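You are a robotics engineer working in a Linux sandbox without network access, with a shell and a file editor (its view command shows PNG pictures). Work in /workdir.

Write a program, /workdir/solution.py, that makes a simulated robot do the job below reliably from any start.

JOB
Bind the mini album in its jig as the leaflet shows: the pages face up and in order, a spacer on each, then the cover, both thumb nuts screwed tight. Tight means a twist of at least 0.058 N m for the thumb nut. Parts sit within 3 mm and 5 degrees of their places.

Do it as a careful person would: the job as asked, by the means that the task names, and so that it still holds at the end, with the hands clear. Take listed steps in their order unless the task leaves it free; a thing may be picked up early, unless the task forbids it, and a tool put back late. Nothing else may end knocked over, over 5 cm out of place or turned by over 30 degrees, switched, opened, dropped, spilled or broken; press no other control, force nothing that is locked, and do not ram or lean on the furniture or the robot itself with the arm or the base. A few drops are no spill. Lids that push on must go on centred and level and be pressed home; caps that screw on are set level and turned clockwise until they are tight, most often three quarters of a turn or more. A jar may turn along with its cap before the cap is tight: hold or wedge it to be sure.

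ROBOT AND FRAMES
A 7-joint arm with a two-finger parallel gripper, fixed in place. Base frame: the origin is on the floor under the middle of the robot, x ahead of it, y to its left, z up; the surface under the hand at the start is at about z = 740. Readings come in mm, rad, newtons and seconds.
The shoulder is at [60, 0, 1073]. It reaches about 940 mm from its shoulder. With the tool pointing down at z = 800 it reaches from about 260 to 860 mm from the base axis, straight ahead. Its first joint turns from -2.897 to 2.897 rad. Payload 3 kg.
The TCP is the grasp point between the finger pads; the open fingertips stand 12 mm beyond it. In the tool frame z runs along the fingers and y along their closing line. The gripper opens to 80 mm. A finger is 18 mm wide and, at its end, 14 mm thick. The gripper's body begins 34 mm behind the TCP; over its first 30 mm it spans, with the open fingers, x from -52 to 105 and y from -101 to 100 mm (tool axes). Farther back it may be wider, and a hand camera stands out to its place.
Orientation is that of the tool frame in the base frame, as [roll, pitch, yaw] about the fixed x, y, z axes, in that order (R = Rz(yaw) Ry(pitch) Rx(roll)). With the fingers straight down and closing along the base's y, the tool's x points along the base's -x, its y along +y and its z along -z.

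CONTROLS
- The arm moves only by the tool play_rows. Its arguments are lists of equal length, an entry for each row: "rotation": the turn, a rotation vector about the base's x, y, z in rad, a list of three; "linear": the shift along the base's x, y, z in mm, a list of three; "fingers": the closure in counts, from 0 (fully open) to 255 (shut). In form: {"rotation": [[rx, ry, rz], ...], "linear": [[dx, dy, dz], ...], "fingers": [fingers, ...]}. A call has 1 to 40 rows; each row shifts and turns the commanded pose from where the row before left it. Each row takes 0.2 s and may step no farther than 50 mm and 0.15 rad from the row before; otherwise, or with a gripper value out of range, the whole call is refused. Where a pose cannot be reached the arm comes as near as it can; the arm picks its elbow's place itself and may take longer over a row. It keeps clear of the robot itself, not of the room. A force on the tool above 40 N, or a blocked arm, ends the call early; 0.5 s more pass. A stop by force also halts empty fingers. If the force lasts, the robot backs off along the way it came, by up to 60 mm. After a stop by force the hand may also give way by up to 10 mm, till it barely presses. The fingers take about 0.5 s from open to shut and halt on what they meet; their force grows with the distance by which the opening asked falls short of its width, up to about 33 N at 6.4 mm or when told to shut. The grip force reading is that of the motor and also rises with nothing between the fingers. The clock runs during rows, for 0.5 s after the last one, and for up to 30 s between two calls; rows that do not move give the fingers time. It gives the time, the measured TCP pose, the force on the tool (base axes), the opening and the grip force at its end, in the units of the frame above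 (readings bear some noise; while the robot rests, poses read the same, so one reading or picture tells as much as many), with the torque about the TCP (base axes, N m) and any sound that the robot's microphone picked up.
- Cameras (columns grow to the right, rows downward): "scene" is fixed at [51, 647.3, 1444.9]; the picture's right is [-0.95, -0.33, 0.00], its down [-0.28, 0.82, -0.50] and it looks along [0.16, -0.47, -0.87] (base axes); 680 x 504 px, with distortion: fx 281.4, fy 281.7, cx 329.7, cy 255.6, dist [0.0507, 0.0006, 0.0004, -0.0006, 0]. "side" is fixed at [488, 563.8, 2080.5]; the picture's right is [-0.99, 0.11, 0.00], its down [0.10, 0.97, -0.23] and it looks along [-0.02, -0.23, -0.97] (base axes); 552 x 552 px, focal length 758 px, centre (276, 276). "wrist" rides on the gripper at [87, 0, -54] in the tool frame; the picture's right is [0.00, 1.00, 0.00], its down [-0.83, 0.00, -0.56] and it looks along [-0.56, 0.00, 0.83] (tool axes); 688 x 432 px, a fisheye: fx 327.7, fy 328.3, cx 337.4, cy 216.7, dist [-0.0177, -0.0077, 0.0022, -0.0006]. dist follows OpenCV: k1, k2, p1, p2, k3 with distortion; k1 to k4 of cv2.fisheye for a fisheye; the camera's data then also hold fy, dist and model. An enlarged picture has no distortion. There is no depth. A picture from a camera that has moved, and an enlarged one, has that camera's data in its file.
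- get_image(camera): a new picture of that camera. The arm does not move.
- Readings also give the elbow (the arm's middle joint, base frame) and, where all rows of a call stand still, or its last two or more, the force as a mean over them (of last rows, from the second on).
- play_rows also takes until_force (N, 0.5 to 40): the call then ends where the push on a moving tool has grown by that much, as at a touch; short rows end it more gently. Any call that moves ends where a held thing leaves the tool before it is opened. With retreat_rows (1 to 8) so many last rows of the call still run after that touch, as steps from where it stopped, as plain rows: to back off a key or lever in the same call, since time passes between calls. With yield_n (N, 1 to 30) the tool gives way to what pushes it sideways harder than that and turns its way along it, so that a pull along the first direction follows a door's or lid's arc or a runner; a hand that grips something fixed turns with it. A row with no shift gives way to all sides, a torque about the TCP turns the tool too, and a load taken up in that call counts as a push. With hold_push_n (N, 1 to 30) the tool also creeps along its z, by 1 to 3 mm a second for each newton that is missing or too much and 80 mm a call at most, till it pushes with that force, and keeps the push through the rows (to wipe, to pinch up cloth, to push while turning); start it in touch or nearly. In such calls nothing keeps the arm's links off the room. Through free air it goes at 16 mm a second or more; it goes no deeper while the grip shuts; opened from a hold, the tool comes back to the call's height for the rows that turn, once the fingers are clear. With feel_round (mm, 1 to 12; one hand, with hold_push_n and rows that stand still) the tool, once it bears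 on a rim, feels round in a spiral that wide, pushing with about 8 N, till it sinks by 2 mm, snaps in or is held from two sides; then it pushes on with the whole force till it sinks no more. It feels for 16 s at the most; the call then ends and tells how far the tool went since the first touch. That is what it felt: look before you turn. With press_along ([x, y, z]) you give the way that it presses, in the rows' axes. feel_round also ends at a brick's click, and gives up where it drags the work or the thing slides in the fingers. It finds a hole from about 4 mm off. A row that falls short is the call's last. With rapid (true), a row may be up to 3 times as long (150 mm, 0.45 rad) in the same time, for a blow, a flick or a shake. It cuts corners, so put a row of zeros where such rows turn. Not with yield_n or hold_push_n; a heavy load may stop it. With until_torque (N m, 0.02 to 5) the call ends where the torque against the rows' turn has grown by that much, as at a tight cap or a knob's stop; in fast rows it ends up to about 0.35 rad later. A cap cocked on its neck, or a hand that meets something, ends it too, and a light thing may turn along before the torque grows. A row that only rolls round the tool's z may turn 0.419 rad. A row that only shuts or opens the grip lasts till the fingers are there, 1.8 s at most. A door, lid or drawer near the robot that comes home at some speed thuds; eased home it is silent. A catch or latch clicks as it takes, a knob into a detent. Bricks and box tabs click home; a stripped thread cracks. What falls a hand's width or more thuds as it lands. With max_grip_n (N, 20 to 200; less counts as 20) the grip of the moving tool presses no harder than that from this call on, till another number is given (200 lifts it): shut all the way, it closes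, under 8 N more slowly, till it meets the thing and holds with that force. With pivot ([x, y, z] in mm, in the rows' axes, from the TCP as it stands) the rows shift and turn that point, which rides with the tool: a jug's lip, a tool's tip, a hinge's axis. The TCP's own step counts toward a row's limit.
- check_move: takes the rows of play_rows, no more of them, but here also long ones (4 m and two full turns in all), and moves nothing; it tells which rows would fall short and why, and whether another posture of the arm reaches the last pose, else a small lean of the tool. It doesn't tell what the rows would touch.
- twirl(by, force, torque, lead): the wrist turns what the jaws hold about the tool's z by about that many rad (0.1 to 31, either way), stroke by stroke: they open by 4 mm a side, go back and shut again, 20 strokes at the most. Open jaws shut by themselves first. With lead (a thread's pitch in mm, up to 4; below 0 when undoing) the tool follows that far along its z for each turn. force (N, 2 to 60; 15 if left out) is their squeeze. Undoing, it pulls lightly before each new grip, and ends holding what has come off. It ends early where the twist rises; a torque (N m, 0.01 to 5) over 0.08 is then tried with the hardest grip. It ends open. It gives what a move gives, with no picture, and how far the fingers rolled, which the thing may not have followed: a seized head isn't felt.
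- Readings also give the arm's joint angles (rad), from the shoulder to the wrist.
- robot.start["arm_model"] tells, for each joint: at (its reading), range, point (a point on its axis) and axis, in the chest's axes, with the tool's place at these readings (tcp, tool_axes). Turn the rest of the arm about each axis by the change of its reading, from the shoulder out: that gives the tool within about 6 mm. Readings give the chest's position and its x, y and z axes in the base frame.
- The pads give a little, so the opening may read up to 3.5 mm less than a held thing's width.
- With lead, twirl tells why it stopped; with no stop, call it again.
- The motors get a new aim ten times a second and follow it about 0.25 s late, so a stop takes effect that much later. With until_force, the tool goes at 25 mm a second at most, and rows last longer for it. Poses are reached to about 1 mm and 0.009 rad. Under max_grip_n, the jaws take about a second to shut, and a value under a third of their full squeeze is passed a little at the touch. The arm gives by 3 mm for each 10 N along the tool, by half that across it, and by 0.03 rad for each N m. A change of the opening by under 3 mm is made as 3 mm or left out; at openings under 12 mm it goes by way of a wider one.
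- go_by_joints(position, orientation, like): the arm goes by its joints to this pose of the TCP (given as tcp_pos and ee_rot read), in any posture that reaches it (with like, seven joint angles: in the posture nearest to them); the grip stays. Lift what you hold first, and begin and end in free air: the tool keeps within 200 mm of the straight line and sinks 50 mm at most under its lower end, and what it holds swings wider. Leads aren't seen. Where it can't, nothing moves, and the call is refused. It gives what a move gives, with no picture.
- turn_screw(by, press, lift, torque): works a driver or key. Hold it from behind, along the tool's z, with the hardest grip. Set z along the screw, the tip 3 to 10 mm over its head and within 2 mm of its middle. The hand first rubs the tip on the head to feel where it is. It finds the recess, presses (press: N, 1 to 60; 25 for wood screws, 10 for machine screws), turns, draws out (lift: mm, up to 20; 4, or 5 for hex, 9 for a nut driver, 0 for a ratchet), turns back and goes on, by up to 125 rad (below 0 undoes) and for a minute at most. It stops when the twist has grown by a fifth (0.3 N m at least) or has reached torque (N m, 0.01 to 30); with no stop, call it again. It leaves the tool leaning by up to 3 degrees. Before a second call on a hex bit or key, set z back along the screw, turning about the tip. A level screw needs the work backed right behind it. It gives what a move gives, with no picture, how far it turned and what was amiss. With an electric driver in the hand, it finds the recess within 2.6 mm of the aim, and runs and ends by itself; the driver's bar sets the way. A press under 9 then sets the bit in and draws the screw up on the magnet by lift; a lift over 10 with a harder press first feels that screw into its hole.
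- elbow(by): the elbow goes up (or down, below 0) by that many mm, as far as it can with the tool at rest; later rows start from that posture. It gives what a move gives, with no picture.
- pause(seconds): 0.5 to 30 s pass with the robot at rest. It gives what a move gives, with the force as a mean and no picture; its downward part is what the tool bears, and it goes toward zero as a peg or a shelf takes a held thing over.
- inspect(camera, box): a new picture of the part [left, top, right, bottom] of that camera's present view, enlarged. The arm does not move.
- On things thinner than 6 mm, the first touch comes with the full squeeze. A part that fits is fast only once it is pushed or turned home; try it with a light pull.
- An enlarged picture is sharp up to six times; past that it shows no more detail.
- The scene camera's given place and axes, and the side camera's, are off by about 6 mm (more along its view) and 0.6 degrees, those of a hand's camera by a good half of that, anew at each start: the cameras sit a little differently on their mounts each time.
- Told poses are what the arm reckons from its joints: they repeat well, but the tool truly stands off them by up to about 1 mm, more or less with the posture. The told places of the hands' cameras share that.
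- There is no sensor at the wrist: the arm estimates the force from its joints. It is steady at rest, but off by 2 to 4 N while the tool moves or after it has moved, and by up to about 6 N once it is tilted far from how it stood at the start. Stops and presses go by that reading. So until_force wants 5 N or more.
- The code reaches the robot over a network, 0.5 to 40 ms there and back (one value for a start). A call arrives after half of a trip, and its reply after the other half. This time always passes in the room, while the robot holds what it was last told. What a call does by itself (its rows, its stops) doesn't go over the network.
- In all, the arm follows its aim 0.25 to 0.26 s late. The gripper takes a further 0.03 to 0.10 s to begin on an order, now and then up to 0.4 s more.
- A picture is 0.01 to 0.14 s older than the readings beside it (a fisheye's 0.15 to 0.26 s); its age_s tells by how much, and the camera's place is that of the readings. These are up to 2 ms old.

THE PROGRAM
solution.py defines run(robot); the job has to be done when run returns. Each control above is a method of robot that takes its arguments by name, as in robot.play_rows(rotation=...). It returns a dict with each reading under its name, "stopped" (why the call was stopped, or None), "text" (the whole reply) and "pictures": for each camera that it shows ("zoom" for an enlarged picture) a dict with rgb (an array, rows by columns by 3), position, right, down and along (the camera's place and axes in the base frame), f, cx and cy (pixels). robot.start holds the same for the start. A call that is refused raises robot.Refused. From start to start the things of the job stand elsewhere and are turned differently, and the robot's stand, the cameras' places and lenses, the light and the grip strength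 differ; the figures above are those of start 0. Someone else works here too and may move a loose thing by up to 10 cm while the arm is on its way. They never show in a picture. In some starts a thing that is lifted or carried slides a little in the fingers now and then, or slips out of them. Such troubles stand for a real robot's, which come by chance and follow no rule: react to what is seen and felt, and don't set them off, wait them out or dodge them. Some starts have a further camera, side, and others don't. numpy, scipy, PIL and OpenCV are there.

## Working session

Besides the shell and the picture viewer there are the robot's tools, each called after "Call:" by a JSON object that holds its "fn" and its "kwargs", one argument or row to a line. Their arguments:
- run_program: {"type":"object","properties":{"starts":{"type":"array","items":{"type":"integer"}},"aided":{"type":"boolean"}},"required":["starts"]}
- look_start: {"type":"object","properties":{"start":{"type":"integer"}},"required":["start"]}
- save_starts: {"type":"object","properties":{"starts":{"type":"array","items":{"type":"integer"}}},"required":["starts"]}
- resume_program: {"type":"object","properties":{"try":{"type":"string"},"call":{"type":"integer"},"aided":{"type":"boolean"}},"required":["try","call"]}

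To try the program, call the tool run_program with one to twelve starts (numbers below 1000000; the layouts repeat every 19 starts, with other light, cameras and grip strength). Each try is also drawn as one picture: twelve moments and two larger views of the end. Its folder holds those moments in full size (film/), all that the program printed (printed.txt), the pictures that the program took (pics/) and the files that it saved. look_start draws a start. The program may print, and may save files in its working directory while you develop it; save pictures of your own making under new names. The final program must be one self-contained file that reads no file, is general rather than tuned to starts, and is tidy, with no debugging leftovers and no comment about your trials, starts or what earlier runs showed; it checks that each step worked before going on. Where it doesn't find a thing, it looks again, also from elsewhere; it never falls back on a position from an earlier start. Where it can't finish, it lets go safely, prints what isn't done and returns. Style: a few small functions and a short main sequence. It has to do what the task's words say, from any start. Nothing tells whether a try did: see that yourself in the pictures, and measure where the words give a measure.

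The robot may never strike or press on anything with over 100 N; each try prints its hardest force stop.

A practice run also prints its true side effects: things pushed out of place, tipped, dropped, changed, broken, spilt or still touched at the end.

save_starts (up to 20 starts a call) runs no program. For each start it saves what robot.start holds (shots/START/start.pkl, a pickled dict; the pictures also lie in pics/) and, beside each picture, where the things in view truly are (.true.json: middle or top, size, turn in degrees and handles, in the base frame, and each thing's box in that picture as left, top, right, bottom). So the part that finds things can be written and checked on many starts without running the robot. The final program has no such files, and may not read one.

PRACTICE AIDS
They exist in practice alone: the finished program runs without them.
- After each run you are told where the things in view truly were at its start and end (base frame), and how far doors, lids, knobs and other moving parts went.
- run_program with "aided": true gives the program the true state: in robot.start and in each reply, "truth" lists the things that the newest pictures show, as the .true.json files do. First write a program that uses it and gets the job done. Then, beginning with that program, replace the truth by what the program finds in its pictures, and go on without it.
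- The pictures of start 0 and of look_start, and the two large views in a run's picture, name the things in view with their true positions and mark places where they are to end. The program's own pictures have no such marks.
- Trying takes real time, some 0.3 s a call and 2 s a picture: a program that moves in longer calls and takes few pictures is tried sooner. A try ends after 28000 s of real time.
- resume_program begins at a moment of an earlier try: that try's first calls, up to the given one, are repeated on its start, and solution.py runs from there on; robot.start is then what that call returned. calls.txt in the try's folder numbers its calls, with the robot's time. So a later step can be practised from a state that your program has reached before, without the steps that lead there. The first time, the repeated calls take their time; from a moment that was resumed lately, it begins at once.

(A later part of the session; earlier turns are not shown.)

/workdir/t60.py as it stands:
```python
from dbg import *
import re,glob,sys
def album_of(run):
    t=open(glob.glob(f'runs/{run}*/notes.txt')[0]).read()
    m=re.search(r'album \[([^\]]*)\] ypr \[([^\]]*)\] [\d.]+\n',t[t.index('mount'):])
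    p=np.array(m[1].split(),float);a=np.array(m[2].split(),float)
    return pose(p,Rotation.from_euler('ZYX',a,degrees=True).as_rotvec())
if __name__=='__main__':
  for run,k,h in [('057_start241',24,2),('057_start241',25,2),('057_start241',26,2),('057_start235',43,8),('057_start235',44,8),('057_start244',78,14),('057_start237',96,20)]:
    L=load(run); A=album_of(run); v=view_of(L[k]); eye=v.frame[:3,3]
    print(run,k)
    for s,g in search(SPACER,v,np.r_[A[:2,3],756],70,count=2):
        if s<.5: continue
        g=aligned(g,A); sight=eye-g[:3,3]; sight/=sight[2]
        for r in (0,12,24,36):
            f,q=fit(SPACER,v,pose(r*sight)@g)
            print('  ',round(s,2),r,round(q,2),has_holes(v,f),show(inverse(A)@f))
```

```bash
cd /workdir && cat main.py
```

```text
# ---- The job ----

ORDER = [HEART, SPACER, STAR, SPACER, LEAF, SPACER, BUTTERFLY, SPACER, FLOWER, SPACER, COVER]
VIEWPOINTS = [(0, 0.5), (120, 0.15), (-120, 0.15), (0, -0.2), (-120, 0.5), (120, 0.5)]
PIN = block((-4, 4), (-4, 4), (PIN_TOP, PIN_TOP), 4)
JIG = np.vstack([block((-95, 95), (-46, 46), (0, 0), 5), PIN + (0, 34, 0), PIN - (75, 0, 0), PIN + (75, 0, 0)])
SIDE_WALL = block((348, 348), (-300, 400), (-20, 260), 10)
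TIGHT, TIGHT_ENOUGH = 0.11, 0.075
# Below their threads the posts are wider; a part that circles on its way down finds its way over that step.
HELIX = [pose((1.5 * np.cos(k * np.pi / 4), 1.5 * np.sin(k * np.pi / 4), 4 - k / 6)) for k in range(25)]
# A page that hangs askew on the posts' tips is tipped level by a touch on the very rim of its spine.
TIP_LEVEL = (1, 10, 0)


@dataclass
class Bench:
    """The album back's pose, points on the leaflet, the height of the stack, and whether a nut may lie tipped."""
    album: np.ndarray
    leaflet: np.ndarray
    height: float = 0
    nut_fell: bool = False

    def spot(self):
        """The middle of a page's ornament, and a free place on the cover."""
        return self.album @ pose((0, -8, self.height))

    def seat(self, part, bottom=None, x=0):
        """The part's pose on the posts, with its underside on the stack or `bottom` above the album back."""
        y = POST_Y if part in (SPACER, NUT) else 0
        return self.album @ pose((x, y, part.thickness + (self.height if bottom is None else bottom)))

    def stack(self):
        """The top of the stack, with room for a page's raised ornament."""
        top, ornament = block((-70, 70), (-29, 29), (0, 0), 7), block((-15, 15), (-24, 8), (4, 4), 6)
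        return carry(lifted(self.album, self.height), np.vstack([top, ornament]))

    def posts(self):
        post = block((-7, 7), (POST_Y - 7, POST_Y + 7), (self.height, POST_TOP + 4), 7)
        return carry(self.album, np.vstack([post - (POST_X, 0, 0), post + (POST_X, 0, 0)]))

    def obstacles(self):
        return np.vstack([self.leaflet, self.stack(), self.posts(), carry(self.album, np.vstack([JIG, SIDE_WALL]))])

    def find_posts(self, view):
        """The album back has play in its jig, so its pose is renewed where a view shows the posts well."""
        frame, share = fit(POSTS, view, self.album, SHIFTED, NARROW)
        note("  posts", (carry(inverse(self.album) @ frame, (0, 21, 41)) - (0, 21, 41)).round(2), round(share, 2))  #D
        if share > 0.75:
            self.album = frame

    def blocks(self, part, tool):
        return gaps(lifted(tool, 5), opening_for(part), self.obstacles()).min() < 3

    def hooks(self, part, frame):
        """Whether one of the part's holes is caught on a post."""
        offsets = hole_places(part, frame)[:, None] - hole_places(part, self.seat(part))
        return np.linalg.norm(offsets[..., :2], axis=2).min() < 5

    def resting(self, part, guess, eye):
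        """Moves the guess along the line of sight onto the stack or the jig, if that line meets one of them."""
        sight = eye - guess[:3, 3]
        for size, height in (((70, 29), self.height), ((95, 46), 0)):
            raised = pose(sight / sight[2] * (BACK_TOP + height + part.thickness - guess[2, 3])) @ guess
            if (abs(carry(inverse(self.album), raised[:3, 3])[:2]) < size).all():
                return raised
        return guess


def overview(album, x, lean):
    """A tool pose high above the bench; with a lean of 0.5 the camera looks straight down."""
    return hand_over(album @ QUARTER_TURN, (-40, -x, 290)) @ pose(turn=(0, lean, 0))


def facing_away(frame):
    return frame if frame[:3, 1] @ frame[:3, 3] > 0 else frame @ HALF_TURN


def first_views(arm):
    """The pictures of the start, then new ones with the hand raised and turned."""
    yield from map(View, arm.robot.start["pictures"].values())
    for turn in (0, -1.3, 2.6):
        arm.move(lifted(arm.aim, 30) @ pose(turn=turn * UP))
        yield arm.look()
        yield View(arm.robot.get_image(camera="scene")["pictures"]["scene"])


def find_album(arm):
    """The album back's pose, with y toward the posts."""
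    for view in first_views(arm):
        score, guess = search(BACK, view, np.array([250, 0, BACK_TOP]), 700, 4)[0]
        note("album guess", round(score, 2), show(guess))  #D
        if score > 0.6:
            arm.move(overview(facing_away(guess), *VIEWPOINTS[0]))
            view = arm.look()
            score, guess = search(BACK, view, guess[:3, 3], 100)[0]
            frame, share = fit(BACK, view, guess)
            note("album", round(score, 2), round(share, 2), show(frame))  #D
            if score > 0.7 and share > 0.7:
                arm.white = view.white
                return facing_away(level([*frame[:2, 3], BACK_TOP], yaw_of(frame)))
    raise Unfinished("the jig with the album back was not found")


def survey(arm):
    """Finds the album, calibrates the wrist camera on it and measures what the hand must keep clear of."""
    album, views, pair = find_album(arm), [], []
    for x in (-40, 40):
        arm.move(overview(album, x, -0.2))
        pair.append(arm.look())
    for yaw, roll, pitch, height in ((1.57, 0, 0, 111), (3.1, 0, 0, 75), (1.57, 0, 0.5, 91), (0, 0.4, 0.4, 91),
                                     (0, -0.4, 0.4, 91), (0, 0, 0, 56)):
        arm.move(hand_over(album @ pose(turn=yaw * UP), (0, 0, height)) @ pose(turn=(roll, pitch, 0)))
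        views.append(arm.look(ZOOM))
    arm.mount, album = calibrate(views, album)
    album, share = fit(POSTS, views[-1], album, SHIFTED, NARROW)
    note("mount", show(arm.mount), "album", show(album), round(share, 2))  #D
    if share < 0.4:
        raise Unfinished("the posts of the album back were not found")
    for view in pair:
        view.mount = arm.mount
    return Bench(album, leaflet_points(pair, album))


def opening_for(part):
    return part.width + (4 if part is SPACER else 10)


def holds(part, frame):
    """The ways to take the part with its near end in view, plainest first: its pose, and the tool's in its frame."""
    if part is NUT:
        return [(frame @ pose(turn=yaw * UP), hand_over(pose(6.5 * UP)) @ pose((x, 0, 0), (0, lean, 0)))
                for x, lean in ((0, 0), (-4, -0.12), (4, 0.12), (0, -0.25), (0, 0.25), (0, -0.4), (0, 0.4))
                for yaw in np.radians(np.arange(0, 360, 15))]
    return [(frame, hand_over(turn, (x, 0, FINGERTIP - 3.5)))
            for x in (0, -14, -21, -28) for turn in (np.eye(4), HALF_TURN)]


def crowding(part, tool, points):
    return np.exp(-gaps(tool, opening_for(part), points) / 6).sum()


def drawback(bench, part, frame, hold, others, failed):
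    """What speaks against a hold: little room, a lean or an offset, the wrist's limit, an earlier failure."""
    tool = frame @ hold
    crowded = crowding(part, tool, np.vstack([bench.obstacles(), others]))
    awkward = 2.5 * tilt_of(hold) + (hold[0, 3] / 22) ** 2 + 0.2 * (hold[1, 1] < 0) + 0.02 * abs(wrist_twist(tool) + 1)
    tried = sum(np.linalg.norm((tool - old)[:3, 3]) < 10 and abs(tool - old)[:3, :3].max() < 0.3 for old in failed)
    strained = 5 * (abs(wrist_twist(tool)) > 2.7) + 20 * (not in_reach(tool))
    return crowded + awkward + strained + 3 * (tried + bench.blocks(part, tool))


def best_hold(bench, part, frame, others=np.zeros((0, 3)), failed=()):
    """The hold with the least drawback: that drawback, the part's pose, and the tool's in its frame."""
    return min(((drawback(bench, part, *way, others, failed), *way) for way in holds(part, frame)), key=itemgetter(0))


def sightings(view, bench, part, fallen):
    """The poses of loose parts of this kind that the view shows, rated by how well each is seen or how high it lies."""
    centre = np.array([*carry(bench.album, (0, -20, 0))[:2], (TABLE if part is NUT else REST_TOP) + part.thickness])
    lookalikes = np.vstack([bench.leaflet, bench.posts()]) if part is NUT else bench.leaflet
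    lookalikes = view.project(lookalikes[lookalikes[:, 2] > centre[2]])
    for score, guess in search(part, view, centre, 440, count=8 if part in (SPACER, NUT) else 2):
        if score < 0.35 or (np.linalg.norm(view.project(guess[:3, 3]) - lookalikes, axis=1) < 7).any():
            continue
        guess = bench.resting(part, aligned(guess, bench.album) if part is SPACER else guess, view.frame[:3, 3])
        frame, share = fit(part, view, guess, STANDING if part is NUT else LYING)
        if fallen and part is not NUT:
            frame, share = fit_aslant(part, view, guess, (frame, share))
        note("  seen", round(score, 2), round(share, 2), part is not SPACER or has_holes(view, frame), show(inverse(bench.album) @ frame))  #D
        rail = part is SPACER and guess[2, 3] < BACK_TOP and not has_holes(view, frame)
        if share > 0.4 and frame[2, 3] > TABLE - 6 and not rail:
            yield frame, share
        elif part is NUT and score > 0.55:
            yield guess, 0
    if part is SPACER:
        for frame in by_holes(view, centre, 440):
            note("  pair", show(inverse(bench.album) @ frame))  #D
            yield aligned(frame, bench.album), 0.6 + 0.4 * np.clip(frame[2, 3] - centre[2] - 2.5, 0, 2)


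def let_go(arm, part):
    arm.open(opening_for(part))
    arm.move(backed(arm.aim, 50), step=12)
    arm.open()


def grasp(arm, bench, part, frame, hold):
    """Looks at the part from close by and takes it; gives its pose in the tool frame, or None."""
    if not arm.travel(frame @ hold @ pose((8, 0, -62)), bench.album):
        return None
    frame = fit_close(part, arm.look(ZOOM), frame)
    if frame is None:
        return None
    grip = frame @ hold
    arm.open(opening_for(part))
    arm.move(backed(grip, 30), grip, step=3, until_force=8)
    note("at grip", (arm.tool - grip)[:3, 3].round(1), arm.reading["force"])  #D
    force, leeway = 200 if part in (SPACER, NUT) else 20, 8 if part is NUT else 3.5
    if np.linalg.norm((arm.tool - grip)[:3, 3]) < 2.7 and abs(arm.shut(force) - part.width) < leeway:
        return inverse(arm.tool) @ frame
    note("GRASP FAILED", arm.reading["width"])  #D
    let_go(arm, part)
    return None


def nudge(arm, bench, part, frame, side, overhang, by):
    """Presses the shut fingertips on the part's edge on this side and draws them `by` mm along its y."""
    edge = level(carry(frame, (0, side * part.width / 2, 0)), yaw_of(frame))
    touch = hand_over(edge, (0, side * overhang, FINGERTIP))
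    if arm.travel(lifted(touch, 50), bench.album):
        arm.open(0)
        arm.move(lifted(touch, 18), lifted(touch, -12), step=1.5, until_force=6)
        note("touch", (arm.tool - touch)[:3, 3].round(1), arm.reading["force"])  #D
        arm.move(lifted(arm.aim, -2.5), step=1.5, rest=1)
        arm.move(pose(by * edge[:3, 1]) @ arm.aim, step=2, rest=1, until_force=16)
        note("slid", round(by, 1), arm.reading["force"])  #D
        arm.move(lifted(arm.aim, 60), step=12)
        arm.open()


def way_out(part, frame, points):
    """How far along its y a part is drawn to bring it toward the middle of the room between the points."""
    x, y, z = carry(inverse(frame), points).T
    beside = y[(abs(x) < 12) & (z > -part.thickness)]
    low, high = beside[beside < 0].max(initial=-100), beside[beside >= 0].min(initial=100)
    least = 4 if high - low > part.width + 28 else 25
    return np.copysign(np.clip(abs(low + high) / 2, least, 25), low + high)


def remedies(bench, part, frame, hold, others):
    """What to try in turn on a part: a nudge, or None to take it. The part may hang on a post, lean on something,
    lie on a page's ornament, where it cants unless it is near the middle, or lie level elsewhere."""
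    x, y, z = carry(inverse(frame), bench.spot()[:3, 3])
    slope, blocked = frame[2, 1], bench.blocks(part, frame @ hold)
    if bench.hooks(part, frame):
        return [TIP_LEVEL, None] if slope > 0.2 else [None]
    if abs(slope) > 0.1:
        uphill = np.sign(slope)
        at_foot, at_top = (-uphill, -4, -25 * uphill), (uphill, -12, -30 * uphill)
        return [at_foot, at_top, None] if blocked else [None, at_top, at_foot]
    if abs(x) < 70 and abs(y) < 23 and z < 10:
        by, blocked = y + np.sign(y), abs(y) > 10
    elif blocked:
        shifts, points = np.linspace(-25, 25, 8), bench.obstacles()
        by = min(shifts, key=lambda shift: crowding(part, frame @ pose((0, shift, 0)) @ hold, points))
    else:
        by = way_out(part, frame, others)
    draw = np.sign(by), -4, by
    return [draw, draw, None] if blocked and part is SPACER else [None, None, draw]


def priority(bench, part, place, lost, failed):
    """A part near where one was `lost` comes first. Spacers are taken from the jig's end of their row, so that
    none is carried over the others, and after a failure from the far end, where there is room to draw them."""
    found_again = 0 if lost is None else max(0, 10 - np.linalg.norm((place - lost)[:2, 3]) / 15)
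    outward = min(6, np.linalg.norm((place - bench.album)[:2, 3]) / 40)
    return found_again + (part is SPACER) * (outward if failed else 6 - outward)


def fetch(arm, bench, part, lost):
    """Takes a loose part of this kind, drawing it free first if need be; gives its pose in the tool frame."""
    failed = []
    for count, viewpoint in enumerate(2 * VIEWPOINTS):
        arm.travel(overview(bench.album, *viewpoint), bench.album)
        arm.untangle()
        view, options = arm.look(), []
        for place, rating in sightings(view, bench, part, fallen=lost is not None or count > 1):
            cost, frame, hold = best_hold(bench, part, place, clutter(view, part, place), failed)
            options.append((cost - 4 * rating - priority(bench, part, place, lost, failed), frame, hold))
        cost, frame, hold = min(options, key=itemgetter(0), default=(np.inf, None, None))
        if cost > 12:
            continue
        note("hold", round(cost, 2), show(inverse(bench.album) @ frame), "lean", round(tilt_of(hold), 2), hold[0, 3], hold[1, 1], gaps(frame @ hold, opening_for(part), bench.obstacles()).round(1))  #D
        tries = sum((abs(carry(inverse(frame), tool[:3, 3])[:2]) < (40, 12)).all() for tool in failed)
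        steps = remedies(bench, part, frame, hold, clutter(view, part, frame))
        if stroke := steps[tries % len(steps)]:
            nudge(arm, bench, part, frame, *stroke)
        elif (held := grasp(arm, bench, part, frame, hold)) is not None:
            return held
        failed.append(frame @ hold)
    raise Unfinished(f"no {part.name} could be found and taken")


def in_hand(arm, part, held, on_posts=False):
    """The part's pose in the tool frame. A sideways slide needs clear evidence, and the posts allow none."""
    if arm.reading["width"] < part.width - 4:
        raise Slipped
    view, slack = arm.look(ZOOM), STANDING if part is NUT else LOOSE
    near, near_share = fit(part, view, arm.tool @ held, slack, NARROW)
    far, far_share = fit(part, view, arm.tool @ held, slack, WIDE)
    evidence = 0.1 if np.linalg.norm((far - near)[:2, 3]) < 1.5 else 1 if on_posts else 0.2
    arm.seen = (far, far_share) if far_share > near_share + evidence else (near, near_share)  #D
    if far_share > near_share + 0.1: note("FAR" if far_share > near_share + evidence else "FAR-refused", round(near_share, 2), round(far_share, 2), show(inverse(near) @ far))  #D
    return inverse(arm.tool) @ (far if far_share > near_share + evidence else near)


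def put_down(arm, bench, part, place, held):
    arm.travel(lifted(place, 10) @ inverse(held), bench.album)
    arm.move(lifted(place, -1) @ inverse(held), step=1.5, until_force=6)
    let_go(arm, part)


def spiral(count):
    """Sideways offsets that spread out evenly from nothing."""
    return pose(0.45 * np.sqrt(count) * np.array([np.cos(2.4 * count), np.sin(2.4 * count), 0]))


def thread_on(arm, bench, part, held):
    """Lowers the part over the posts in stages, going back one where it catches; puts it back if that fails."""
    origin = arm.tool @ held
    levels = [POST_TOP + 3, POST_TOP - 3.5, THREAD_FOOT + 2, max(THREAD_FOOT - 3.5, bench.height - 1)]
    gap = hole_places(part, origin) - hole_places(part, bench.seat(part, POST_TOP))
    stage, misses = 2 if abs(gap[:, :2]).max() < 3 and gap[:, 2].max() < -2 else 0, [0] * len(levels)
    if stage == 0:
        arm.travel(lifted(bench.seat(part, levels[0]), 3) @ inverse(held), bench.album)
    while stage < len(levels) and sum(misses) < 14:
        target = bench.seat(part, levels[stage]) @ spiral(misses[1] if stage < 2 else 0)
        if stage == 3:
            arm.play([target @ offset @ inverse(held) for offset in HELIX])
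        arm.move(target @ inverse(held), step=3)
        held = in_hand(arm, part, held, on_posts=stage > 1)
        error = hole_places(part, arm.tool @ held) - hole_places(part, target)
        note("  level", levels[stage], "err", (error @ bench.album[:3, :3]).round(2).tolist(), "q", round(arm.seen[1], 2), "off", (hole_places(part, inverse(bench.album) @ arm.tool @ held)[:, :2] - [(-45, 21), (45, 21)]).round(2).tolist(), "F", arm.reading["force"][2], "held", held[:3, 3].round(1), arm.reading["width"])  #D
        if error[:, 2].max() < 1.9 if stage else abs(error).max() < 1.3:
            stage += 1
        else:
            misses[stage] += 1
            stage = max(stage - 1, 0)
    if stage == 0:
        put_down(arm, bench, part, origin, held)
    elif stage == len(levels):
        floor = max(PIN_TOP + 2, bench.height + 4 * (part is SPACER))
        bottom = max(bench.height, floor + 1 + FINGERTIP - held[2, 3] - part.thickness)
        arm.move(bench.seat(part, min(bottom, levels[-1])) @ inverse(held), step=3, until_force=8)


def look_on_posts(arm, bench, part, x=0):
    """The part's pose on the posts, or None if it is not there, and whether it is down on the stack."""
    arm.travel(hand_over(bench.album @ QUARTER_TURN, (0, -x, 111)), bench.album)
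    arm.open()
    view = arm.look(ZOOM)
    if part is not NUT:
        bench.find_posts(view)
    seat = bench.seat(part, x=x)
    model, slack = TOPS.get(part.name, (part, STACKED))
    fits = [fit(model, view, lifted(seat, rise), slack) for rise in np.arange(0, POST_TOP - bench.height, 5)]
    frame, share = max(fits, key=lambda result: result[1])
    note("PLACED", part.name, show(inverse(seat) @ frame), [round(q, 2) for f, q in fits], arm.reading["clock"])  #D
    if part is not NUT: note("  spine", round(spine_likeness(view, part, frame), 2))  #D
    if share < 0.45 or part is not NUT and spine_likeness(view, part, frame) < 0.5:
        return None, False
    return frame, -3.5 < frame[2, 3] - seat[2, 3] < 2.5 and tilt_of(frame) < 0.08


@contextmanager
def carrying(part):
    """Ends the attempt, but not the job, if the part slips out of the fingers."""
    try:
        yield
    except Slipped:
        print(f"The {part.name} slipped out of the fingers; looking for it.")


def add_layer(arm, bench, part):
    """Threads the part on. Where it stays hanging on the posts, it is tipped level or taken again there."""
    hanging = lost = None
    TAG[0] = f"{part.name} {bench.height}"  #D
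    for attempt in range(7):
        with carrying(part):
            if hanging is None:
                thread_on(arm, bench, part, fetch(arm, bench, part, lost))
            elif hanging[2, 1] > 0.2 and attempt % 3:
                nudge(arm, bench, part, hanging, *TIP_LEVEL)
            elif (held := grasp(arm, bench, part, *best_hold(bench, part, hanging)[1:])) is not None:
                thread_on(arm, bench, part, held)
        lost = arm.tool
        arm.open(part.width + 6)
        hanging, seated = look_on_posts(arm, bench, part)
        if seated:
            bench.height += part.thickness
            return
    raise Unfinished(f"the {part.name} is not down on the posts")


def shift_nut(arm, bench, take, leave):
    """Takes the nut on the cover with the tool at one pose and lets go of it at the other."""
    arm.travel(backed(take, 30), bench.album)
    arm.open(2 * NUT.width)
    if arm.move(take, step=3, until_force=8):
        arm.shut(200)
        arm.move(lifted(take, 10), lifted(leave, 10), leave, step=3)
    let_go(arm, NUT)


def set_upright(arm, bench):
    """Rolls the nut on the cover a quarter turn at a time until it stands; gives its pose, or None if it is gone."""
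    spot = bench.spot()
    for _ in range(7):
        views = []
        for turn in (QUARTER_TURN, np.eye(4)):
            arm.travel(hand_over(spot @ turn, (0, 0, 70)), bench.album)
            views.append(arm.look(ZOOM))
        foot, quarters = lie_of_nut(views, spot)
        note("LIE", quarters, foot is not None and show(inverse(spot) @ foot))  #D
        if not quarters:
            return None if foot is None else lifted(foot, NUT.thickness)
        turn = np.eye(4) if foot[:3, 0] @ spot[:3, 1] > 0 else HALF_TURN
        shift_nut(arm, bench, *(hand_over(place @ turn, (0, 0, 17)) for place in (foot, spot)))
        shift_nut(arm, bench, *(hand_over(spot, (6 * way, 0, 17)) @ pose(turn=(0, 0.7 * way, 0)) for way in (1, -1)))
    raise Unfinished("a thumb nut could not be set upright")


def bring_nut(arm, bench, tip, lost):
    """Brings a nut over the post's tip. One that is askew in the fingers, or may have tipped over in a fall,
    is set upright on the cover and taken again."""
    standing = None
    for _ in range(5):
        held = None if standing is None else grasp(arm, bench, NUT, *holds(NUT, standing)[0])
        upright = held is not None or not bench.nut_fell
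        held = fetch(arm, bench, NUT, lost) if held is None else held
        if upright and tilt_of(held) < 0.1 and arm.reading["width"] > NUT.width - 4:
            arm.travel(lifted(tip, 6) @ inverse(held), bench.album)
            seen = in_hand(arm, NUT, held)
            note("nut in hand", (seen - held)[:3, 3].round(2), round(arm.seen[1], 2))  #D
            if np.linalg.norm((seen - held)[:3, 3]) < 2:
                return held
            held = seen
        put_down(arm, bench, NUT, lifted(bench.spot(), NUT.thickness), held)
        standing = set_upright(arm, bench)
        bench.nut_fell |= standing is None
    raise Unfinished("a thumb nut could not be taken straight")


def set_on_tip(arm, bench, tip, held):
    """Lowers the nut at one spot after another until it sinks over the post's tip; else leaves it on the cover."""
    for count in range(20):
        grip = lifted(tip @ spiral(count), -3.5) @ inverse(held)
        arm.move(lifted(grip, 6), step=3, rest=1)
        arm.move(grip, step=1.5)
        note("on tip", ((arm.tool - grip)[:3, 3] @ tip[:3, :3]).round(1), arm.reading["force"], spiral(count)[:2, 3].round(1))  #D
        if (arm.tool - grip)[2, 3] < 1.5:
            return True
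    put_down(arm, bench, NUT, lifted(bench.spot(), NUT.thickness), held)
    return False


def screw_down(arm):
    """Turns the nut until two tries in a row end at the torque; gives how far it turned, or None if they never do."""
    arm.shut(200)
    stops = turned = 0
    for torque in 5 * [TIGHT] + 2 * [TIGHT_ENOUGH]:
        stops = stops + 1 if arm.twirl(2 if stops else 20, torque) else 0
        turned += arm.reading["fingers rolled"]
        if stops == 2:
            return turned
    return None


def add_nut(arm, bench, x, standing=None):
    """Screws a nut down on the post at x, fetching one unless it is `standing` there; gives how far it turned."""
    TAG[0] = f"nut {x}"  #D
    tip, turned, lost = bench.seat(NUT, POST_TOP, x), None, None
    for _ in range(8):
        with carrying(NUT):
            if standing is not None:
                grip = standing @ holds(NUT, standing)[0][1]
                arm.travel(lifted(grip, 20), bench.album)
                arm.open(opening_for(NUT))
                arm.move(grip, step=3)
            if standing is not None or set_on_tip(arm, bench, tip, bring_nut(arm, bench, tip, lost)):
                turned = screw_down(arm)
        lost = arm.tool
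        arm.open(opening_for(NUT))
        standing, seated = look_on_posts(arm, bench, NUT, x)
        if seated and turned is not None:
            return turned
        bench.nut_fell |= standing is None
    raise Unfinished("a thumb nut is not screwed down tight")


def even_up(arm, bench):
    """Tightening one nut eases the other, so they are tightened in turn until one no longer moves.
    The fingers can roll a little on a nut that stands still, which the later rounds allow for."""
    for count, x in enumerate(4 * (-POST_X, POST_X)):
        if add_nut(arm, bench, x, bench.seat(NUT, x=x)) < (0.15 if count < 3 else 0.6):
            return
    raise Unfinished("the thumb nuts do not stay tight")


def stand_clear(arm):
    """Lowers what the fingers still hold until it touches, lets go and raises the hand."""
    with suppress(Slipped, arm.robot.Refused):
        if arm.fingers == 255:
            arm.move(lifted(arm.aim, TABLE + FINGERTIP - arm.aim[2, 3]), step=3, until_force=6)
    with suppress(Slipped, arm.robot.Refused):
        arm.open(arm.reading["width"] + 8)
        arm.move(lifted(arm.aim, 60), step=12)


def run(robot):
    arm, left = Arm(robot), [part.name for part in (*ORDER, NUT, NUT)] + ["last tightening of both nuts"]
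    try:
        bench = survey(arm)
        for part in ORDER:
            add_layer(arm, bench, part)
            left.pop(0)
        for x in (-POST_X, POST_X):
            add_nut(arm, bench, x)
            left.pop(0)
        even_up(arm, bench)
        note("DONE", arm.reading["clock"])  #D
    except (Unfinished, robot.Refused) as trouble:
        stand_clear(arm)
        print(f"Stopped: {trouble}. Not done:", ", ".join(left))
    finally:  #D
        dump()  #D
```

```bash
cd /workdir && cat vis.py
```

```text
"""Binds the mini album: five pages with a spacer on each, the cover, and two thumb nuts screwed tight.

Parts are found by their colour and outline in the wrist camera, which is first calibrated on the album back.
Poses are 4 x 4 matrices in the base frame, in mm.
"""
from collections import namedtuple
from contextlib import contextmanager, suppress
from dataclasses import dataclass
from functools import partial
from itertools import combinations
from operator import itemgetter

import cv2
import numpy as np
from scipy.ndimage import gaussian_filter1d, label
from scipy.optimize import least_squares
from scipy.spatial.transform import Rotation

UP = np.array([0.0, 0.0, 1.0])
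TABLE = 740
REST_TOP, BACK_TOP = TABLE + 12, TABLE + 19
# The posts and the jig's pins, measured from the middle of the album back's top face.
POST_X, POST_Y, POST_TOP, THREAD_FOOT, PIN_TOP, PITCH = 45, 21, 41, 32, 7, 0.8


# ---- Geometry ----

def pose(position=(0, 0, 0), turn=(0, 0, 0)):
    """A 4 x 4 pose from a position and a rotation vector."""
    matrix = np.eye(4)
    matrix[:3, :3] = Rotation.from_rotvec(turn).as_matrix()
    matrix[:3, 3] = position
    return matrix


def level(position, yaw):
    return pose(position, yaw * UP)


def nudged(frame, change):
    return frame @ pose(change[:3], change[3:])


def lifted(frame, by):
    return pose(by * UP) @ frame


def carry(frame, points):
    return np.asarray(points, float) @ frame[:3, :3].T + frame[:3, 3]


def yaw_of(frame):
    return np.arctan2(frame[1, 0], frame[0, 0])


def tilt_of(frame):
    return np.arccos(min(1.0, abs(frame[2, 2])))


inverse = np.linalg.inv
HALF_TURN = pose(turn=np.pi * UP)
QUARTER_TURN = pose(turn=np.pi / 2 * UP)


def grid(xs, ys, z=0.0):
    return np.dstack(np.broadcast_arrays(*np.meshgrid(xs, ys), z))


def block(xs, ys, zs, step):
    """Points that fill a box, given by its spans along x, y and z."""
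    ticks = [np.linspace(low, high, int(np.ceil((high - low) / step)) + 1) for low, high in (xs, ys, zs)]
    return np.stack(np.meshgrid(*ticks), -1).reshape(-1, 3)


# ---- The shapes and colours of the parts ----

def box_edge(left, right, low, high, step=2.0, corner=4.0):
    """Points along a rectangle's straight sides: rows of x, y and the outward normal."""
    xs, ys = np.arange(left + corner, right - corner, step), np.arange(low + corner, high - corner, step / 2)
    xs, ys = xs + (left + right - xs[0] - xs[-1]) / 2, ys + (low + high - ys[0] - ys[-1]) / 2
    return [np.array([(x, low, 0, -1) for x in xs]), np.array([(x, high, 0, 1) for x in xs]),
            np.array([(left, y, -1, 0) for y in ys]), np.array([(right, y, 1, 0) for y in ys])]


def ring_edge(x, y, radius, count=24):
    angles = np.arange(count) * 2 * np.pi / count
    normals = np.c_[np.cos(angles), np.sin(angles)]
    return [np.c_[(x, y) + radius * normals, normals]]


def inward(edges):
    return [edge * (1, 1, -1, -1) for edge in edges]


def flat_outline(edges, wall, eye):
    """Rows of x, y, z and the outward normal. Where a wall faces the eye, its colour ends at its foot."""
    return [np.insert(edge, 2, -wall * (((eye[:2] - edge[:, :2]) * edge[:, 2:]).sum(1) > 0), 1) for edge in edges]


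def posts_outline(eye):
    """The flanks and tapered ends of the posts' threads, in the album back's frame."""
    steps, outline = np.linspace(-3, 3, 49), []
    for x in (-POST_X, POST_X):
        angles = np.arctan2(POST_Y - eye[1], x - eye[0]) + np.clip(steps, -1, 1) * np.pi / 2
        normals = np.c_[np.cos(angles), np.sin(angles)]
        points = np.c_[(x, POST_Y) + 2.5 * normals, POST_TOP - 1.2 - 3 * np.maximum(abs(steps) - 1, 0)]
        hidden = (((eye - points) * np.insert(normals, 2, 1 / 1.7, 1)).sum(1) < 0) & (abs(steps) < 1)
        outline.append(np.c_[points + hidden[:, None] * np.insert(-normals, 2, 1.7, 1), normals])
    return outline


def nut_outline(wall, eye):
    """The foot of the nut's wall on the near side and its chamfered top on the far side."""
    (ring,) = flat_outline(ring_edge(0, 0, 9, 48), wall, eye)
    slope = np.insert(ring[:, 3:], 2, 1, 1)
    hidden = ((eye - ring[:, :3]) * slope).sum(1) < 0
    ring[hidden, :3] += slope[hidden] * (-1.5, -1.5, 1.5)
    return [ring]


Part = namedtuple("Part", "name colour length width thickness outline cards")


def board(name, colour, thickness, cards=(), width=58, wall=0):
    """A flat part. Its frame lies in the middle of its top face, with y toward the holes."""
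    edges = box_edge(-70, 70, -width / 2, width / 2)
    for card in cards:
        edges += inward(box_edge(*card))
    if cards:
        edges += inward(ring_edge(-POST_X, POST_Y, 3.4) + ring_edge(POST_X, POST_Y, 3.4))
    return Part(name, colour, 140, width, thickness, partial(flat_outline, edges, wall), cards)


CARDS = [(-63, -23, -23.2, 8), (23, 63.2, -23.2, 8)]
# Colours are given as log R/G and log B/G. Brass that mirrors the lamp turns a pale yellow.
BRASS, GLARING_BRASS = (0.19, -0.70), (-0.03, -0.3)
HEART = board("heart page", (0.71, 0.07), 2, CARDS)
STAR = board("star page", (0.14, -0.76), 2, CARDS)
LEAF = board("leaf page", (-0.36, -0.25), 2, CARDS)
BUTTERFLY = board("butterfly page", (-0.40, 0.39), 2, CARDS)
FLOWER = board("flower page", (0.30, 0.19), 2, CARDS)
COVER = board("album cover", (0.27, 0.45), 3, [(-40, 40.5, -22.4, 5)])
BACK = board("album back", (0.28, 0.46), 3)
SPACER = board("spacer strip", (0.12, -0.21), 4, width=16, wall=4)
NUT = Part("thumb nut", BRASS, 18, 18, 10.5, partial(nut_outline, 10.5), ())
POSTS = Part("posts", BRASS, 0, 0, 0, posts_outline, ())
COMPASS = ring_edge(0, 0, 1)[0][:, 2:]
NUT_RIMS = np.vstack([np.insert(radius * COMPASS, 2, z, 1) for radius, z in ((9, -6), (9, 4.5), (7.5, 6))])


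# ---- Seeing ----

class View:
    """A picture with its camera model. `mount` corrects the camera's told place."""

    def __init__(self, camera, mount=np.eye(4), white=None):
        self.camera, self.mount = camera, mount
        self.told = pose(camera["position"])
        self.told[:3, :3] = np.column_stack([camera["right"], camera["down"], camera["along"]])
        self.rgb = cv2.GaussianBlur(camera["rgb"].astype(np.float32), (0, 0), 0.7) + 8
        pixels = self.rgb[::4, ::4].reshape(-1, 3)
        pale = pixels[(pixels.min(1) > 0.65 * pixels.max(1)) & (pixels.max(1) < 258)]
        self.white = np.median(pale[pale.sum(1) >= np.percentile(pale.sum(1), 60)], 0) if white is None else white

    @property
    def frame(self):
        return self.told @ self.mount

    def project(self, points):
        camera = self.camera
        x, y, z = np.moveaxis(carry(inverse(self.frame), points), -1, 0)
        k = camera.get("dist", np.zeros(5))
        if camera.get("model") == "fisheye":
            radius = np.hypot(x, y) + 1e-9
            angle = np.minimum(np.arctan2(radius, z), 1.5)
            scale = angle * np.polyval([*k[3::-1], 1], angle ** 2) / radius
            u, v = x * scale, y * scale
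        else:
            u, v = np.clip(np.array([x, y]) / np.maximum(z, 1), -2, 2)
            r2 = u * u + v * v
            scale = np.polyval([k[4], k[1], k[0], 1], r2) + 2 * k[2] * v + 2 * k[3] * u
            u, v = u * scale + k[3] * r2, v * scale + k[2] * r2
        return np.stack([camera["cx"] + camera["f"] * u, camera["cy"] + camera.get("fy", camera["f"]) * v], -1) - 0.5

    def sample(self, pixels):
        """White-balanced colours at a 2-D array of pixel positions; white outside the picture."""
        colours = cv2.remap(self.rgb, np.float32(pixels), None, cv2.INTER_LINEAR, borderValue=self.white.tolist())
        return (colours / self.white).astype(np.float32)

    def plan(self, centre, reach, step):
        """The level plane through `centre` as seen from above: its points and their colours."""
        ticks = np.arange(-reach, reach + step, step)
        points = centre + grid(ticks, ticks)
        return points, self.sample(self.project(points))


def chroma(colours):
    """log R/G + i log B/G, which is near zero on the bare table."""
    logs = np.log(colours)
    return logs[..., 0] - logs[..., 1] + 1j * (logs[..., 2] - logs[..., 1])


def likeness(colours, colour):
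    """How much each colour has this hue and saturation, from 0 to 1."""
    ratio = chroma(colours) / complex(*colour)
    strength = np.clip((abs(ratio) - 0.35) / 0.35, 0, 1) * np.clip((2.0 - abs(ratio)) / 0.5, 0, 1)
    return (strength * np.exp(-(np.angle(ratio) / 0.3) ** 4)).astype(np.float32)


def match_edges(part, view, frame, reach):
    """Looks across each edge of the part, `reach` mm to both sides, for where its colour ends."""
    edges = part.outline(carry(inverse(frame), view.frame[:3, 3]))
    points, normals = np.vstack(edges)[:, :3], np.insert(np.vstack(edges)[:, 3:], 2, 0, 1)
    pixels = view.project(carry(frame, points))
    along = view.project(carry(frame, points + 0.1 * np.cross(UP, normals))) - pixels
    outward = view.project(carry(frame, points + 0.1 * normals)) - pixels
    across = along[:, ::-1] * (1, -1) / (np.linalg.norm(along, axis=1, keepdims=True) + 1e-9)
    per_mm = 10 * (across * outward).sum(1)
    across *= np.sign(per_mm)[:, None]
    span = np.maximum(reach * abs(per_mm), 2.0)
    offsets = np.arange(-np.ceil(span.max()) - 3, np.ceil(span.max()) + 3.1, 0.5)
    colours = view.sample(pixels[:, None] + offsets[:, None] * across[:, None])
    for strip in np.split(colours, np.cumsum([len(edge) for edge in edges[:-1]])):
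        strip[:] = gaussian_filter1d(strip, 0.7, axis=0)
    like = likeness(colours, part.colour)
    ending = np.clip(np.roll(like, 4, 1) - np.roll(like, -4, 1), 0, 1) * (abs(offsets) <= span[:, None])
    glint = 0.9 * (part.colour == BRASS) * colours.mean(2, keepdims=True)
    score = ending * np.linalg.norm(np.gradient(colours - glint, axis=1), axis=2)
    best = np.clip(score.argmax(1), 1, len(offsets) - 2)
    rows = np.arange(len(best))
    before, peak, after = (score[rows, best + k] for k in (-1, 0, 1))
    shift = offsets[best] + 0.25 * (after - before) / np.maximum(2 * peak - before - after, 1e-9)
    pixels += shift[:, None] * across
    inside = ((pixels > 4) & (pixels < np.array(view.rgb.shape[1::-1]) - 5)).all(1)
    found = inside & (ending[rows, best] > 0.35) & (before > 0) & (after > 0)
    weights = np.concatenate([np.full(len(edge), 1 / len(edge) / len(edges)) for edge in edges])
    return points[found], pixels[found], across[found], weights[found]


def misfit(view, frame, matches, limit=1e3):
    """How many pixels each matched edge lies off the model; errors beyond `limit` count little more."""
    points, pixels, across, _ = matches
    return limit * np.arctan(((view.project(carry(frame, points)) - pixels) * across).sum(1) / limit)


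# How far a fit may stray from its guess: along x, y and z in mm, and about them in rad.
LYING = np.array([3, 3, 3, 0.002, 0.002, 0.1])
LOOSE = np.array([3, 3, 3, 0.05, 0.05, 0.1])
FALLEN = np.array([10, 10, 15, 0.3, 0.3, 0.2])
SHIFTED = np.array([1, 1, 1, 1e-5, 1e-5, 0.02])
STANDING = np.array([3, 3, 0.3, 1e-5, 1e-5, 0.02])
# On the stack a spacer's wall is in shade and a nut's wall mirrors the cover, so their top faces are matched.
STACKED = np.array([1, 1, 3, 0.05, 0.01, 0.005])
TOPS = {SPACER.name: (SPACER._replace(outline=lambda eye: SPACER.outline(eye)[1:]), STACKED * (1, 1, 1, 0.01, 1, 1)),
        NUT.name: (NUT._replace(outline=partial(nut_outline, 0)), STACKED * (1, 0.02, 1, 0.01, 0.1, 1))}
NARROW, WIDE = (2, 1.2, 0.8, 0.5), (8, 4, 2.5, 1.5, 0.8, 0.5)


def fit(part, view, guess, slack=LYING, reaches=(4, 2.5, 1.5, 0.8, 0.5)):
    """The part's pose that best explains the view, and the share of its edges that are seen there."""
    change = np.zeros(6)
    for reach in reaches:
        matches = match_edges(part, view, nudged(guess, change), reach)
        change = least_squares(lambda c: np.r_[misfit(view, nudged(guess, c), matches, 1.5 * reach), c / slack],
                               change, x_scale=[1, 1, 1, 0.01, 0.01, 0.01], max_nfev=15).x
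    frame = nudged(guess, change)
    return frame, matches[3] @ (abs(misfit(view, frame, matches)) < 1.2)


def fit_aslant(part, view, guess, level_fit):
    """A part that has fallen may lean on something; that is believed where it explains the view clearly better."""
    tilts = [(0, 0, 0), (0, 0.2, 0), (0, -0.2, 0)] + [(0.4, 0, 0), (-0.4, 0, 0)] * (part is not SPACER)
    slack = FALLEN * (1, 1, 1, 0.1 if part is SPACER else 1, 1, 1)
    best = max((fit(part, view, guess @ pose(turn=tilt), slack, WIDE) for tilt in tilts), key=lambda result: result[1])
    lowest = guess[2, 3] - 3 if guess[2, 3] > BACK_TOP else TABLE - 2
    return best if best[1] > level_fit[1] + 0.08 and best[0][2, 3] > lowest else level_fit


def match_album(view, guess):
    """The edges of the album back and of its posts."""
    back = fit(BACK, view, guess, reaches=(10, 6, 4, 2, 1))[0]
    posts = fit(POSTS, view, back, reaches=(3, 2, 1))[0]
    matches = match_edges(BACK, view, back, 0.5), match_edges(POSTS, view, posts, 0.5)
    return [np.concatenate(pair) for pair in zip(*matches)]


def calibrate(views, album):
    """The wrist camera's mounting error and the album back's pose, from several views of the back."""
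    matches = [match_album(view, album) for view in views]

    def errors(x):
        for view in views:
            view.mount = pose(x[:3], x[3:6])
        misfits = [misfit(view, nudged(album, x[6:]), edges, 3) for view, edges in zip(views, matches)]
        return np.concatenate([*misfits, x[8:11] / (0.05, 0.0004, 0.0004)])

    best = least_squares(errors, np.zeros(12), x_scale=[1, 1, 1, 0.01, 0.01, 0.01] * 2).x
    return pose(best[:3], best[3:6]), nudged(album, best[6:])


def beyond(part, x, y):
    """How far these points of the part's frame lie outside its outline."""
    return np.hypot(x, y) - 9 if part is NUT else np.maximum(abs(x) - part.length / 2, abs(y) - part.width / 2)


def stencil(part, yaw, step):
    """A filter that gives 1 where the part's colour fills the part's shape and nothing around it."""
    ticks = np.arange(-1, 1.001, 1 / np.ceil((np.hypot(part.length, part.width) / 2 + 8) / step))
    ticks = ticks * (len(ticks) // 2) * step
    spot = (ticks[None] + 1j * ticks[:, None]) * np.exp(-1j * yaw)
    x, y = spot.real, spot.imag
    outside = beyond(part, x, y)
    for left, right, low, high in part.cards:
        outside[(x > left) & (x < right) & (y > low) & (y < high)] = 3
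    own, other = outside < 0, (outside > 1) & (outside < 7)
    return (own / own.sum() - other / other.sum()).astype(np.float32)


def search(part, view, centre, reach, step=2.0, count=1):
    """The best places for the part, lying level at the height of `centre`: (score, pose), best first."""
    points, colours = view.plan(centre, reach, step)
    like = likeness(colours, part.colour)
    if part is NUT:
        like = np.maximum(like, likeness(colours, GLARING_BRASS) * (colours[..., 1] > 0.9))
    yaws = [0.0] if part is NUT else np.radians(np.arange(0, 360 if part.cards else 180, 4))
    stencils = (stencil(part, yaw, step) for yaw in yaws)
    scores = np.array([cv2.filter2D(like, -1, shape, borderType=cv2.BORDER_CONSTANT) for shape in stencils])
    best, found = scores.max(0), []
    for _ in range(count):
        row, column = np.unravel_index(best.argmax(), best.shape)
        place = level(points[row, column], yaws[scores[:, row, column].argmax()])
        found.append((best[row, column], place))
        x, y, _ = np.moveaxis(carry(inverse(place), points), -1, 0)
        best[(abs(x) < part.length * 0.7) & (abs(y) < part.width * 0.7)] = -1
    return found


def hole_places(part, frame):
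    return carry(frame, [(x, 0 if part is SPACER else POST_Y, 0) for x in (-POST_X, POST_X)])


def apart(one, other):
    """How far two poses of a spacer lie apart at its holes."""
    return np.linalg.norm(hole_places(SPACER, one) - hole_places(SPACER, other), axis=1).max()


def spine_likeness(view, part, frame):
    """How much of the line between the holes has the part's colour."""
    line = np.linspace(*hole_places(part, frame), 60)[None, 8:-8]
    return likeness(view.sample(view.project(line)), part.colour).mean()


def has_holes(view, frame):
    """Tells a spacer from a rail of the same wood."""
    spots = view.sample(view.project(carry(frame, grid((-9, 0, 9), [0], -1) + [[(-POST_X, 0, 0)], [(POST_X, 0, 0)]])))
    return np.linalg.norm(np.log(spots[:, ::2] / spots[:, 1:2]), axis=2).min() > 0.3


def by_holes(view, centre, reach):
    """Level spacers, found by their pairs of dark holes. Unlike the outline, these show on a pile, too."""
    points, colours = view.plan(centre, reach, 1)
    shade, eye = colours.mean(2), view.frame[:3, 3]
    ring = cv2.circle(np.zeros((13, 13), np.uint8), (6, 6), 6, 1)
    labels, count = label(cv2.erode(shade * (likeness(colours, SPACER.colour) > 0.5), ring) > 1.15 * shade)
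    face = grid((-66, -56, -34, -22, -11, 0, 11, 22, 34, 56, 66), (-5, 0, 5))
    for one, other in combinations([points[labels == k + 1].mean(0) for k in range(count)], 2):
        x, y, _ = other - one
        frame = level(eye + ((one + other) / 2 - eye) * 2 * POST_X / np.hypot(x, y), np.arctan2(y, x))
        wood = likeness(view.sample(view.project(carry(frame, face))), SPACER.colour)
        if abs(frame[2, 3] - centre[2]) < 15 and wood.min() > 0.5:
            yield frame


def aligned(frame, model):
    """A spacer's pose, turned end for end if that brings its y nearer to the model's."""
    return frame if frame[:3, 1] @ model[:3, 1] > 0 else frame @ HALF_TURN


def fit_close(part, view, guess):
    """The part's pose in a view from close by, or None. A spacer's holes overrule an outline that they do not fit,
    and a nut that has tipped over or mirrors the lamp is known by its colour alone."""
    frame, share = fit(part, view, guess, STANDING if part is NUT else LOOSE, WIDE)
    if part is NUT and share < 0.3:
        score, spot = search(NUT, view, frame[:3, 3], 30, 1)[0]
        spot = level(spot[:3, 3], yaw_of(frame))
        frame, share = fit(NUT, view, spot, STANDING, WIDE)
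        if share < 0.3 and score > 0.6:
            note("close thumb nut 0.0", show(spot))  #D
            return spot
    note("close", part.name, round(share, 2), show(frame))  #D
    if part is SPACER:
        pairs = [aligned(pair, guess) for pair in by_holes(view, guess[:3, 3], 70)]
        pair = min(pairs, key=partial(apart, guess), default=None)
        if pair is not None: note("  holes", round(apart(pair, guess), 1), round(apart(pair, frame), 1), show(pair))  #D
        if pair is not None and apart(pair, guess) < 8:
            if share < 0.55 or tilt_of(frame) < 0.08 and apart(pair, frame) > 3:
                note("  BY HOLES")  #D
                return pair
    return frame if share >= (0.3 if part is NUT else 0.55) else None


def brass_patch(view, place):
    """The pixels of the largest patch of brass near this place."""
    points, colours = view.plan(place, 25, 0.25)
    labels, _ = label(cv2.medianBlur(likeness(colours, BRASS), 5) > 0.5)
    return view.project(points[labels == np.bincount(labels[labels > 0], minlength=2)[1:].argmax() + 1])


def extents(pixels):
    return (pixels @ COMPASS.T).max(0)


def hole_evidence(view, middle):
    """Above 0 where the face of the nut that the view shows has, or lacks, a dark hole as this pose foretells."""
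    sight = carry(inverse(middle), view.frame[:3, 3])
    facing = sight[2] / np.linalg.norm(sight)
    rings = [np.insert(radius * COMPASS, 2, np.copysign(6, facing), 1) for radius in (1.2, 5.5)]
    hole, face = np.median(view.sample(view.project(carry(middle, rings))).mean(2), 1)
    return facing * np.clip(hole / face - 0.7, -0.3, 0.3)


def lie_of_nut(views, spot):
    """How a nut near this spot lies: the pose under it, with x toward its closed face if it is on its side,
    and its quarter turns from upright. The pose is None if no nut is there."""
    patches = [brass_patch(view, lifted(spot, 7)[:3, 3]) for view in views]
    if min(map(len, patches)) < 1500:
        return None, 0
    seen, rated = np.ravel([extents(patch) + 1 for patch in patches]), []

    def errors(x, tipped):
        rims = carry(spot @ level(x[:3], x[3]) @ tipped, NUT_RIMS)
        return np.r_[np.ravel([extents(view.project(rims)) for view in views]) - seen, 3 * x[2]]

    for quarters, yaw in [(0, 0), (2, 0), *((1, k * np.pi / 4) for k in range(8))]:
        tipped = pose((0, 0, 9 if quarters == 1 else 6), (0, quarters * np.pi / 2, 0))
        best = least_squares(errors, (0, 0, 0, yaw), loss="soft_l1", args=(tipped,))
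        foot = spot @ level(best.x[:3], best.x[3] * (quarters == 1))
        evidence = sum(hole_evidence(view, foot @ tipped) for view in views)
        note("   lie", quarters, np.round(best.x, 2), round(np.mean(abs(best.fun)), 2), round(evidence, 2))  #D
        rated.append((np.mean(abs(best.fun)) - 3 * evidence, foot, quarters))
    return min(rated, key=itemgetter(0))[1:]


def clutter(view, part, frame):
    """Points on the table round the part; where it is not bare, at the height of a page on its rest."""
    points, colours = view.plan(lifted(frame, -part.thickness / 2)[:3, 3], 130, 3)
    x, y, _ = np.moveaxis(carry(inverse(frame), points), -1, 0)
    points[..., 2] = np.where((abs(chroma(colours)) > 0.15) & (beyond(part, x, y) > 7), BACK_TOP, TABLE)
    return points.reshape(-1, 3)


def leaflet_points(views, album):
    """Points on and behind the leaning leaflet, from its parallax between two views side by side."""
    ground = grid(np.arange(-800, 800, 2), np.arange(60, 760, 2))
    greys = [np.uint8(np.clip(160 * view.sample(view.project(carry(album, ground))).mean(2), 0, 255)) for view in views]
    matcher = cv2.StereoBM_create(64, 11)
    matcher.setTextureThreshold(900)
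    matcher.setUniquenessRatio(25)
    matcher.setSpeckleWindowSize(150)
    matcher.setSpeckleRange(8)
    shift = matcher.compute(*greys) / 8
    eye, other = (carry(inverse(album), view.frame[:3, 3]) for view in views)
    cloud = (ground + (eye - ground) * (shift / (shift + np.linalg.norm(eye - other)))[..., None])[shift > 5][::10]
    if len(cloud) < 300:
        return np.zeros((0, 3))

    def sheet(x):
        return pose((0, x[0], 0), x[1] * UP) @ pose(turn=(x[2], 0, 0))

    best = least_squares(lambda x: carry(inverse(sheet(x)), cloud)[:, 2], (np.median(cloud[:, 1]), 0, np.pi / 2),
                         loss="cauchy", f_scale=5, x_scale=(100, 1, 1)).x
    along, _, off = carry(inverse(sheet(best)), cloud).T
    left, right = np.percentile(along[abs(off) < 6], (1, 99))
    note("leaflet", best.round(2), round(left), round(right))  #D
    layers = [grid(np.linspace(left - 5, right + 5, 50), np.arange(-20, 300, 8), z) for z in range(3, -120, -28)]
    return carry(album @ sheet(best), layers).reshape(-1, 3)
```

```bash
cd /workdir && ls runs/064_start231 && grep -n "184\|STOP\|at grip\|PLACED\|STAGE\|DROP\|GRASP\|hold " runs/064_start231/printed.txt | cut -c1-220 | head -80; cat mkres.py; cat stage2.py
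```

```text
calls.txt
film
film.png
joints.txt
log.pkl
notes.txt
pics
printed.txt
solution.py
# builds a resume program: python mkres.py RUN_startN HEIGHT_INDEX ...
import sys,glob
from t60 import *
out=open('main.py').read()+'\n\nSTATES = [\n'
for a in sys.argv[1:]:
    run,k=a.split(':'); L=load(run); A=album_of(run)
    out+=f'({A.round(5).tolist()}, {L[-1]["mount"].round(6).tolist()}, {L[-1]["white"].tolist()}, {k}),\n'
out+=''']
def run(robot):
    arm = Arm(robot)
    album, mount, white, k = min(STATES, key=lambda s: np.linalg.norm((np.array(s[0]) - arm.tool)[:2, 3]))
    arm.mount, arm.white = np.array(mount), np.array(white)
    album = np.array(album)
    bench = Bench(album, carry(album, block((-200, 200), (200, 200), (0, 200), 20)), sum(p.thickness for p in ORDER[:k]))
    note("STAGED", ORDER[k].name, "resumed")
    try:
        thread_on(arm, bench, ORDER[k], fetch(arm, bench, ORDER[k], album))
        print(look_on_posts(arm, bench, ORDER[k]) if arm.open(ORDER[k].width + 6) else look_on_posts(arm, bench, ORDER[k])[1])
    except Unfinished as t:
        print(t)
    finally:
        dump()
WHICH = 0
'''
open('main_r.py','w').write(out)


# practice only: lets go of each flat part on its way to the posts, to rehearse the recovery
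import random
RNG, STAGED = random.Random(), set()
_thread_on = thread_on

def thread_on(arm, bench, part, held):
    if TAG[0] not in STAGED and RNG.random() < 0.4: STAGED.add(TAG[0])
    if TAG[0] in STAGED:
        return _thread_on(arm, bench, part, held)
    STAGED.add(TAG[0])
    goal = lifted(bench.seat(part, POST_TOP + 3), 3) @ inverse(held)
    start, end = at_crossing(arm.aim), at_crossing(goal)
    way = (start - end)[:3, 3]; way /= np.linalg.norm(way)
    if RNG.random() < 0.5:
        far = RNG.uniform(-4, 6)
        spot = pose(far * way + (RNG.uniform(-1.5, 1.5), RNG.uniform(-1.5, 1.5), RNG.uniform(0, end[2, 3] - goal[2, 3]))) @ goal @ pose(turn=RNG.uniform(-0.03, 0.03) * UP)
    else:
        far = RNG.uniform(6, 110)
        poses = path(start, end, 2, wrist_twist(start))
        spot = min(poses, key=lambda p: abs(np.linalg.norm((p - end)[:3, 3]) - far))
    arm.travel(spot, bench.album)
    arm.open(part.width + 6)
    note("STAGED", part.name, bench.height, round(far))
    raise Slipped

def run(robot):
    RNG.seed(int(sum(robot.start["pictures"]["wrist"]["position"]) * 1000) + SEED)
    arm = Arm(robot)
    try:
        bench = survey(arm)
        for part in ORDER:
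            add_layer(arm, bench, part)
        print("all layers on")
    except (Unfinished, robot.Refused) as trouble:
        stand_clear(arm)
        print("Stopped:", trouble)
    finally:
        dump()

_print = print
def print(*a):
    if "slipped out" not in a[0]: _print(*a)
```

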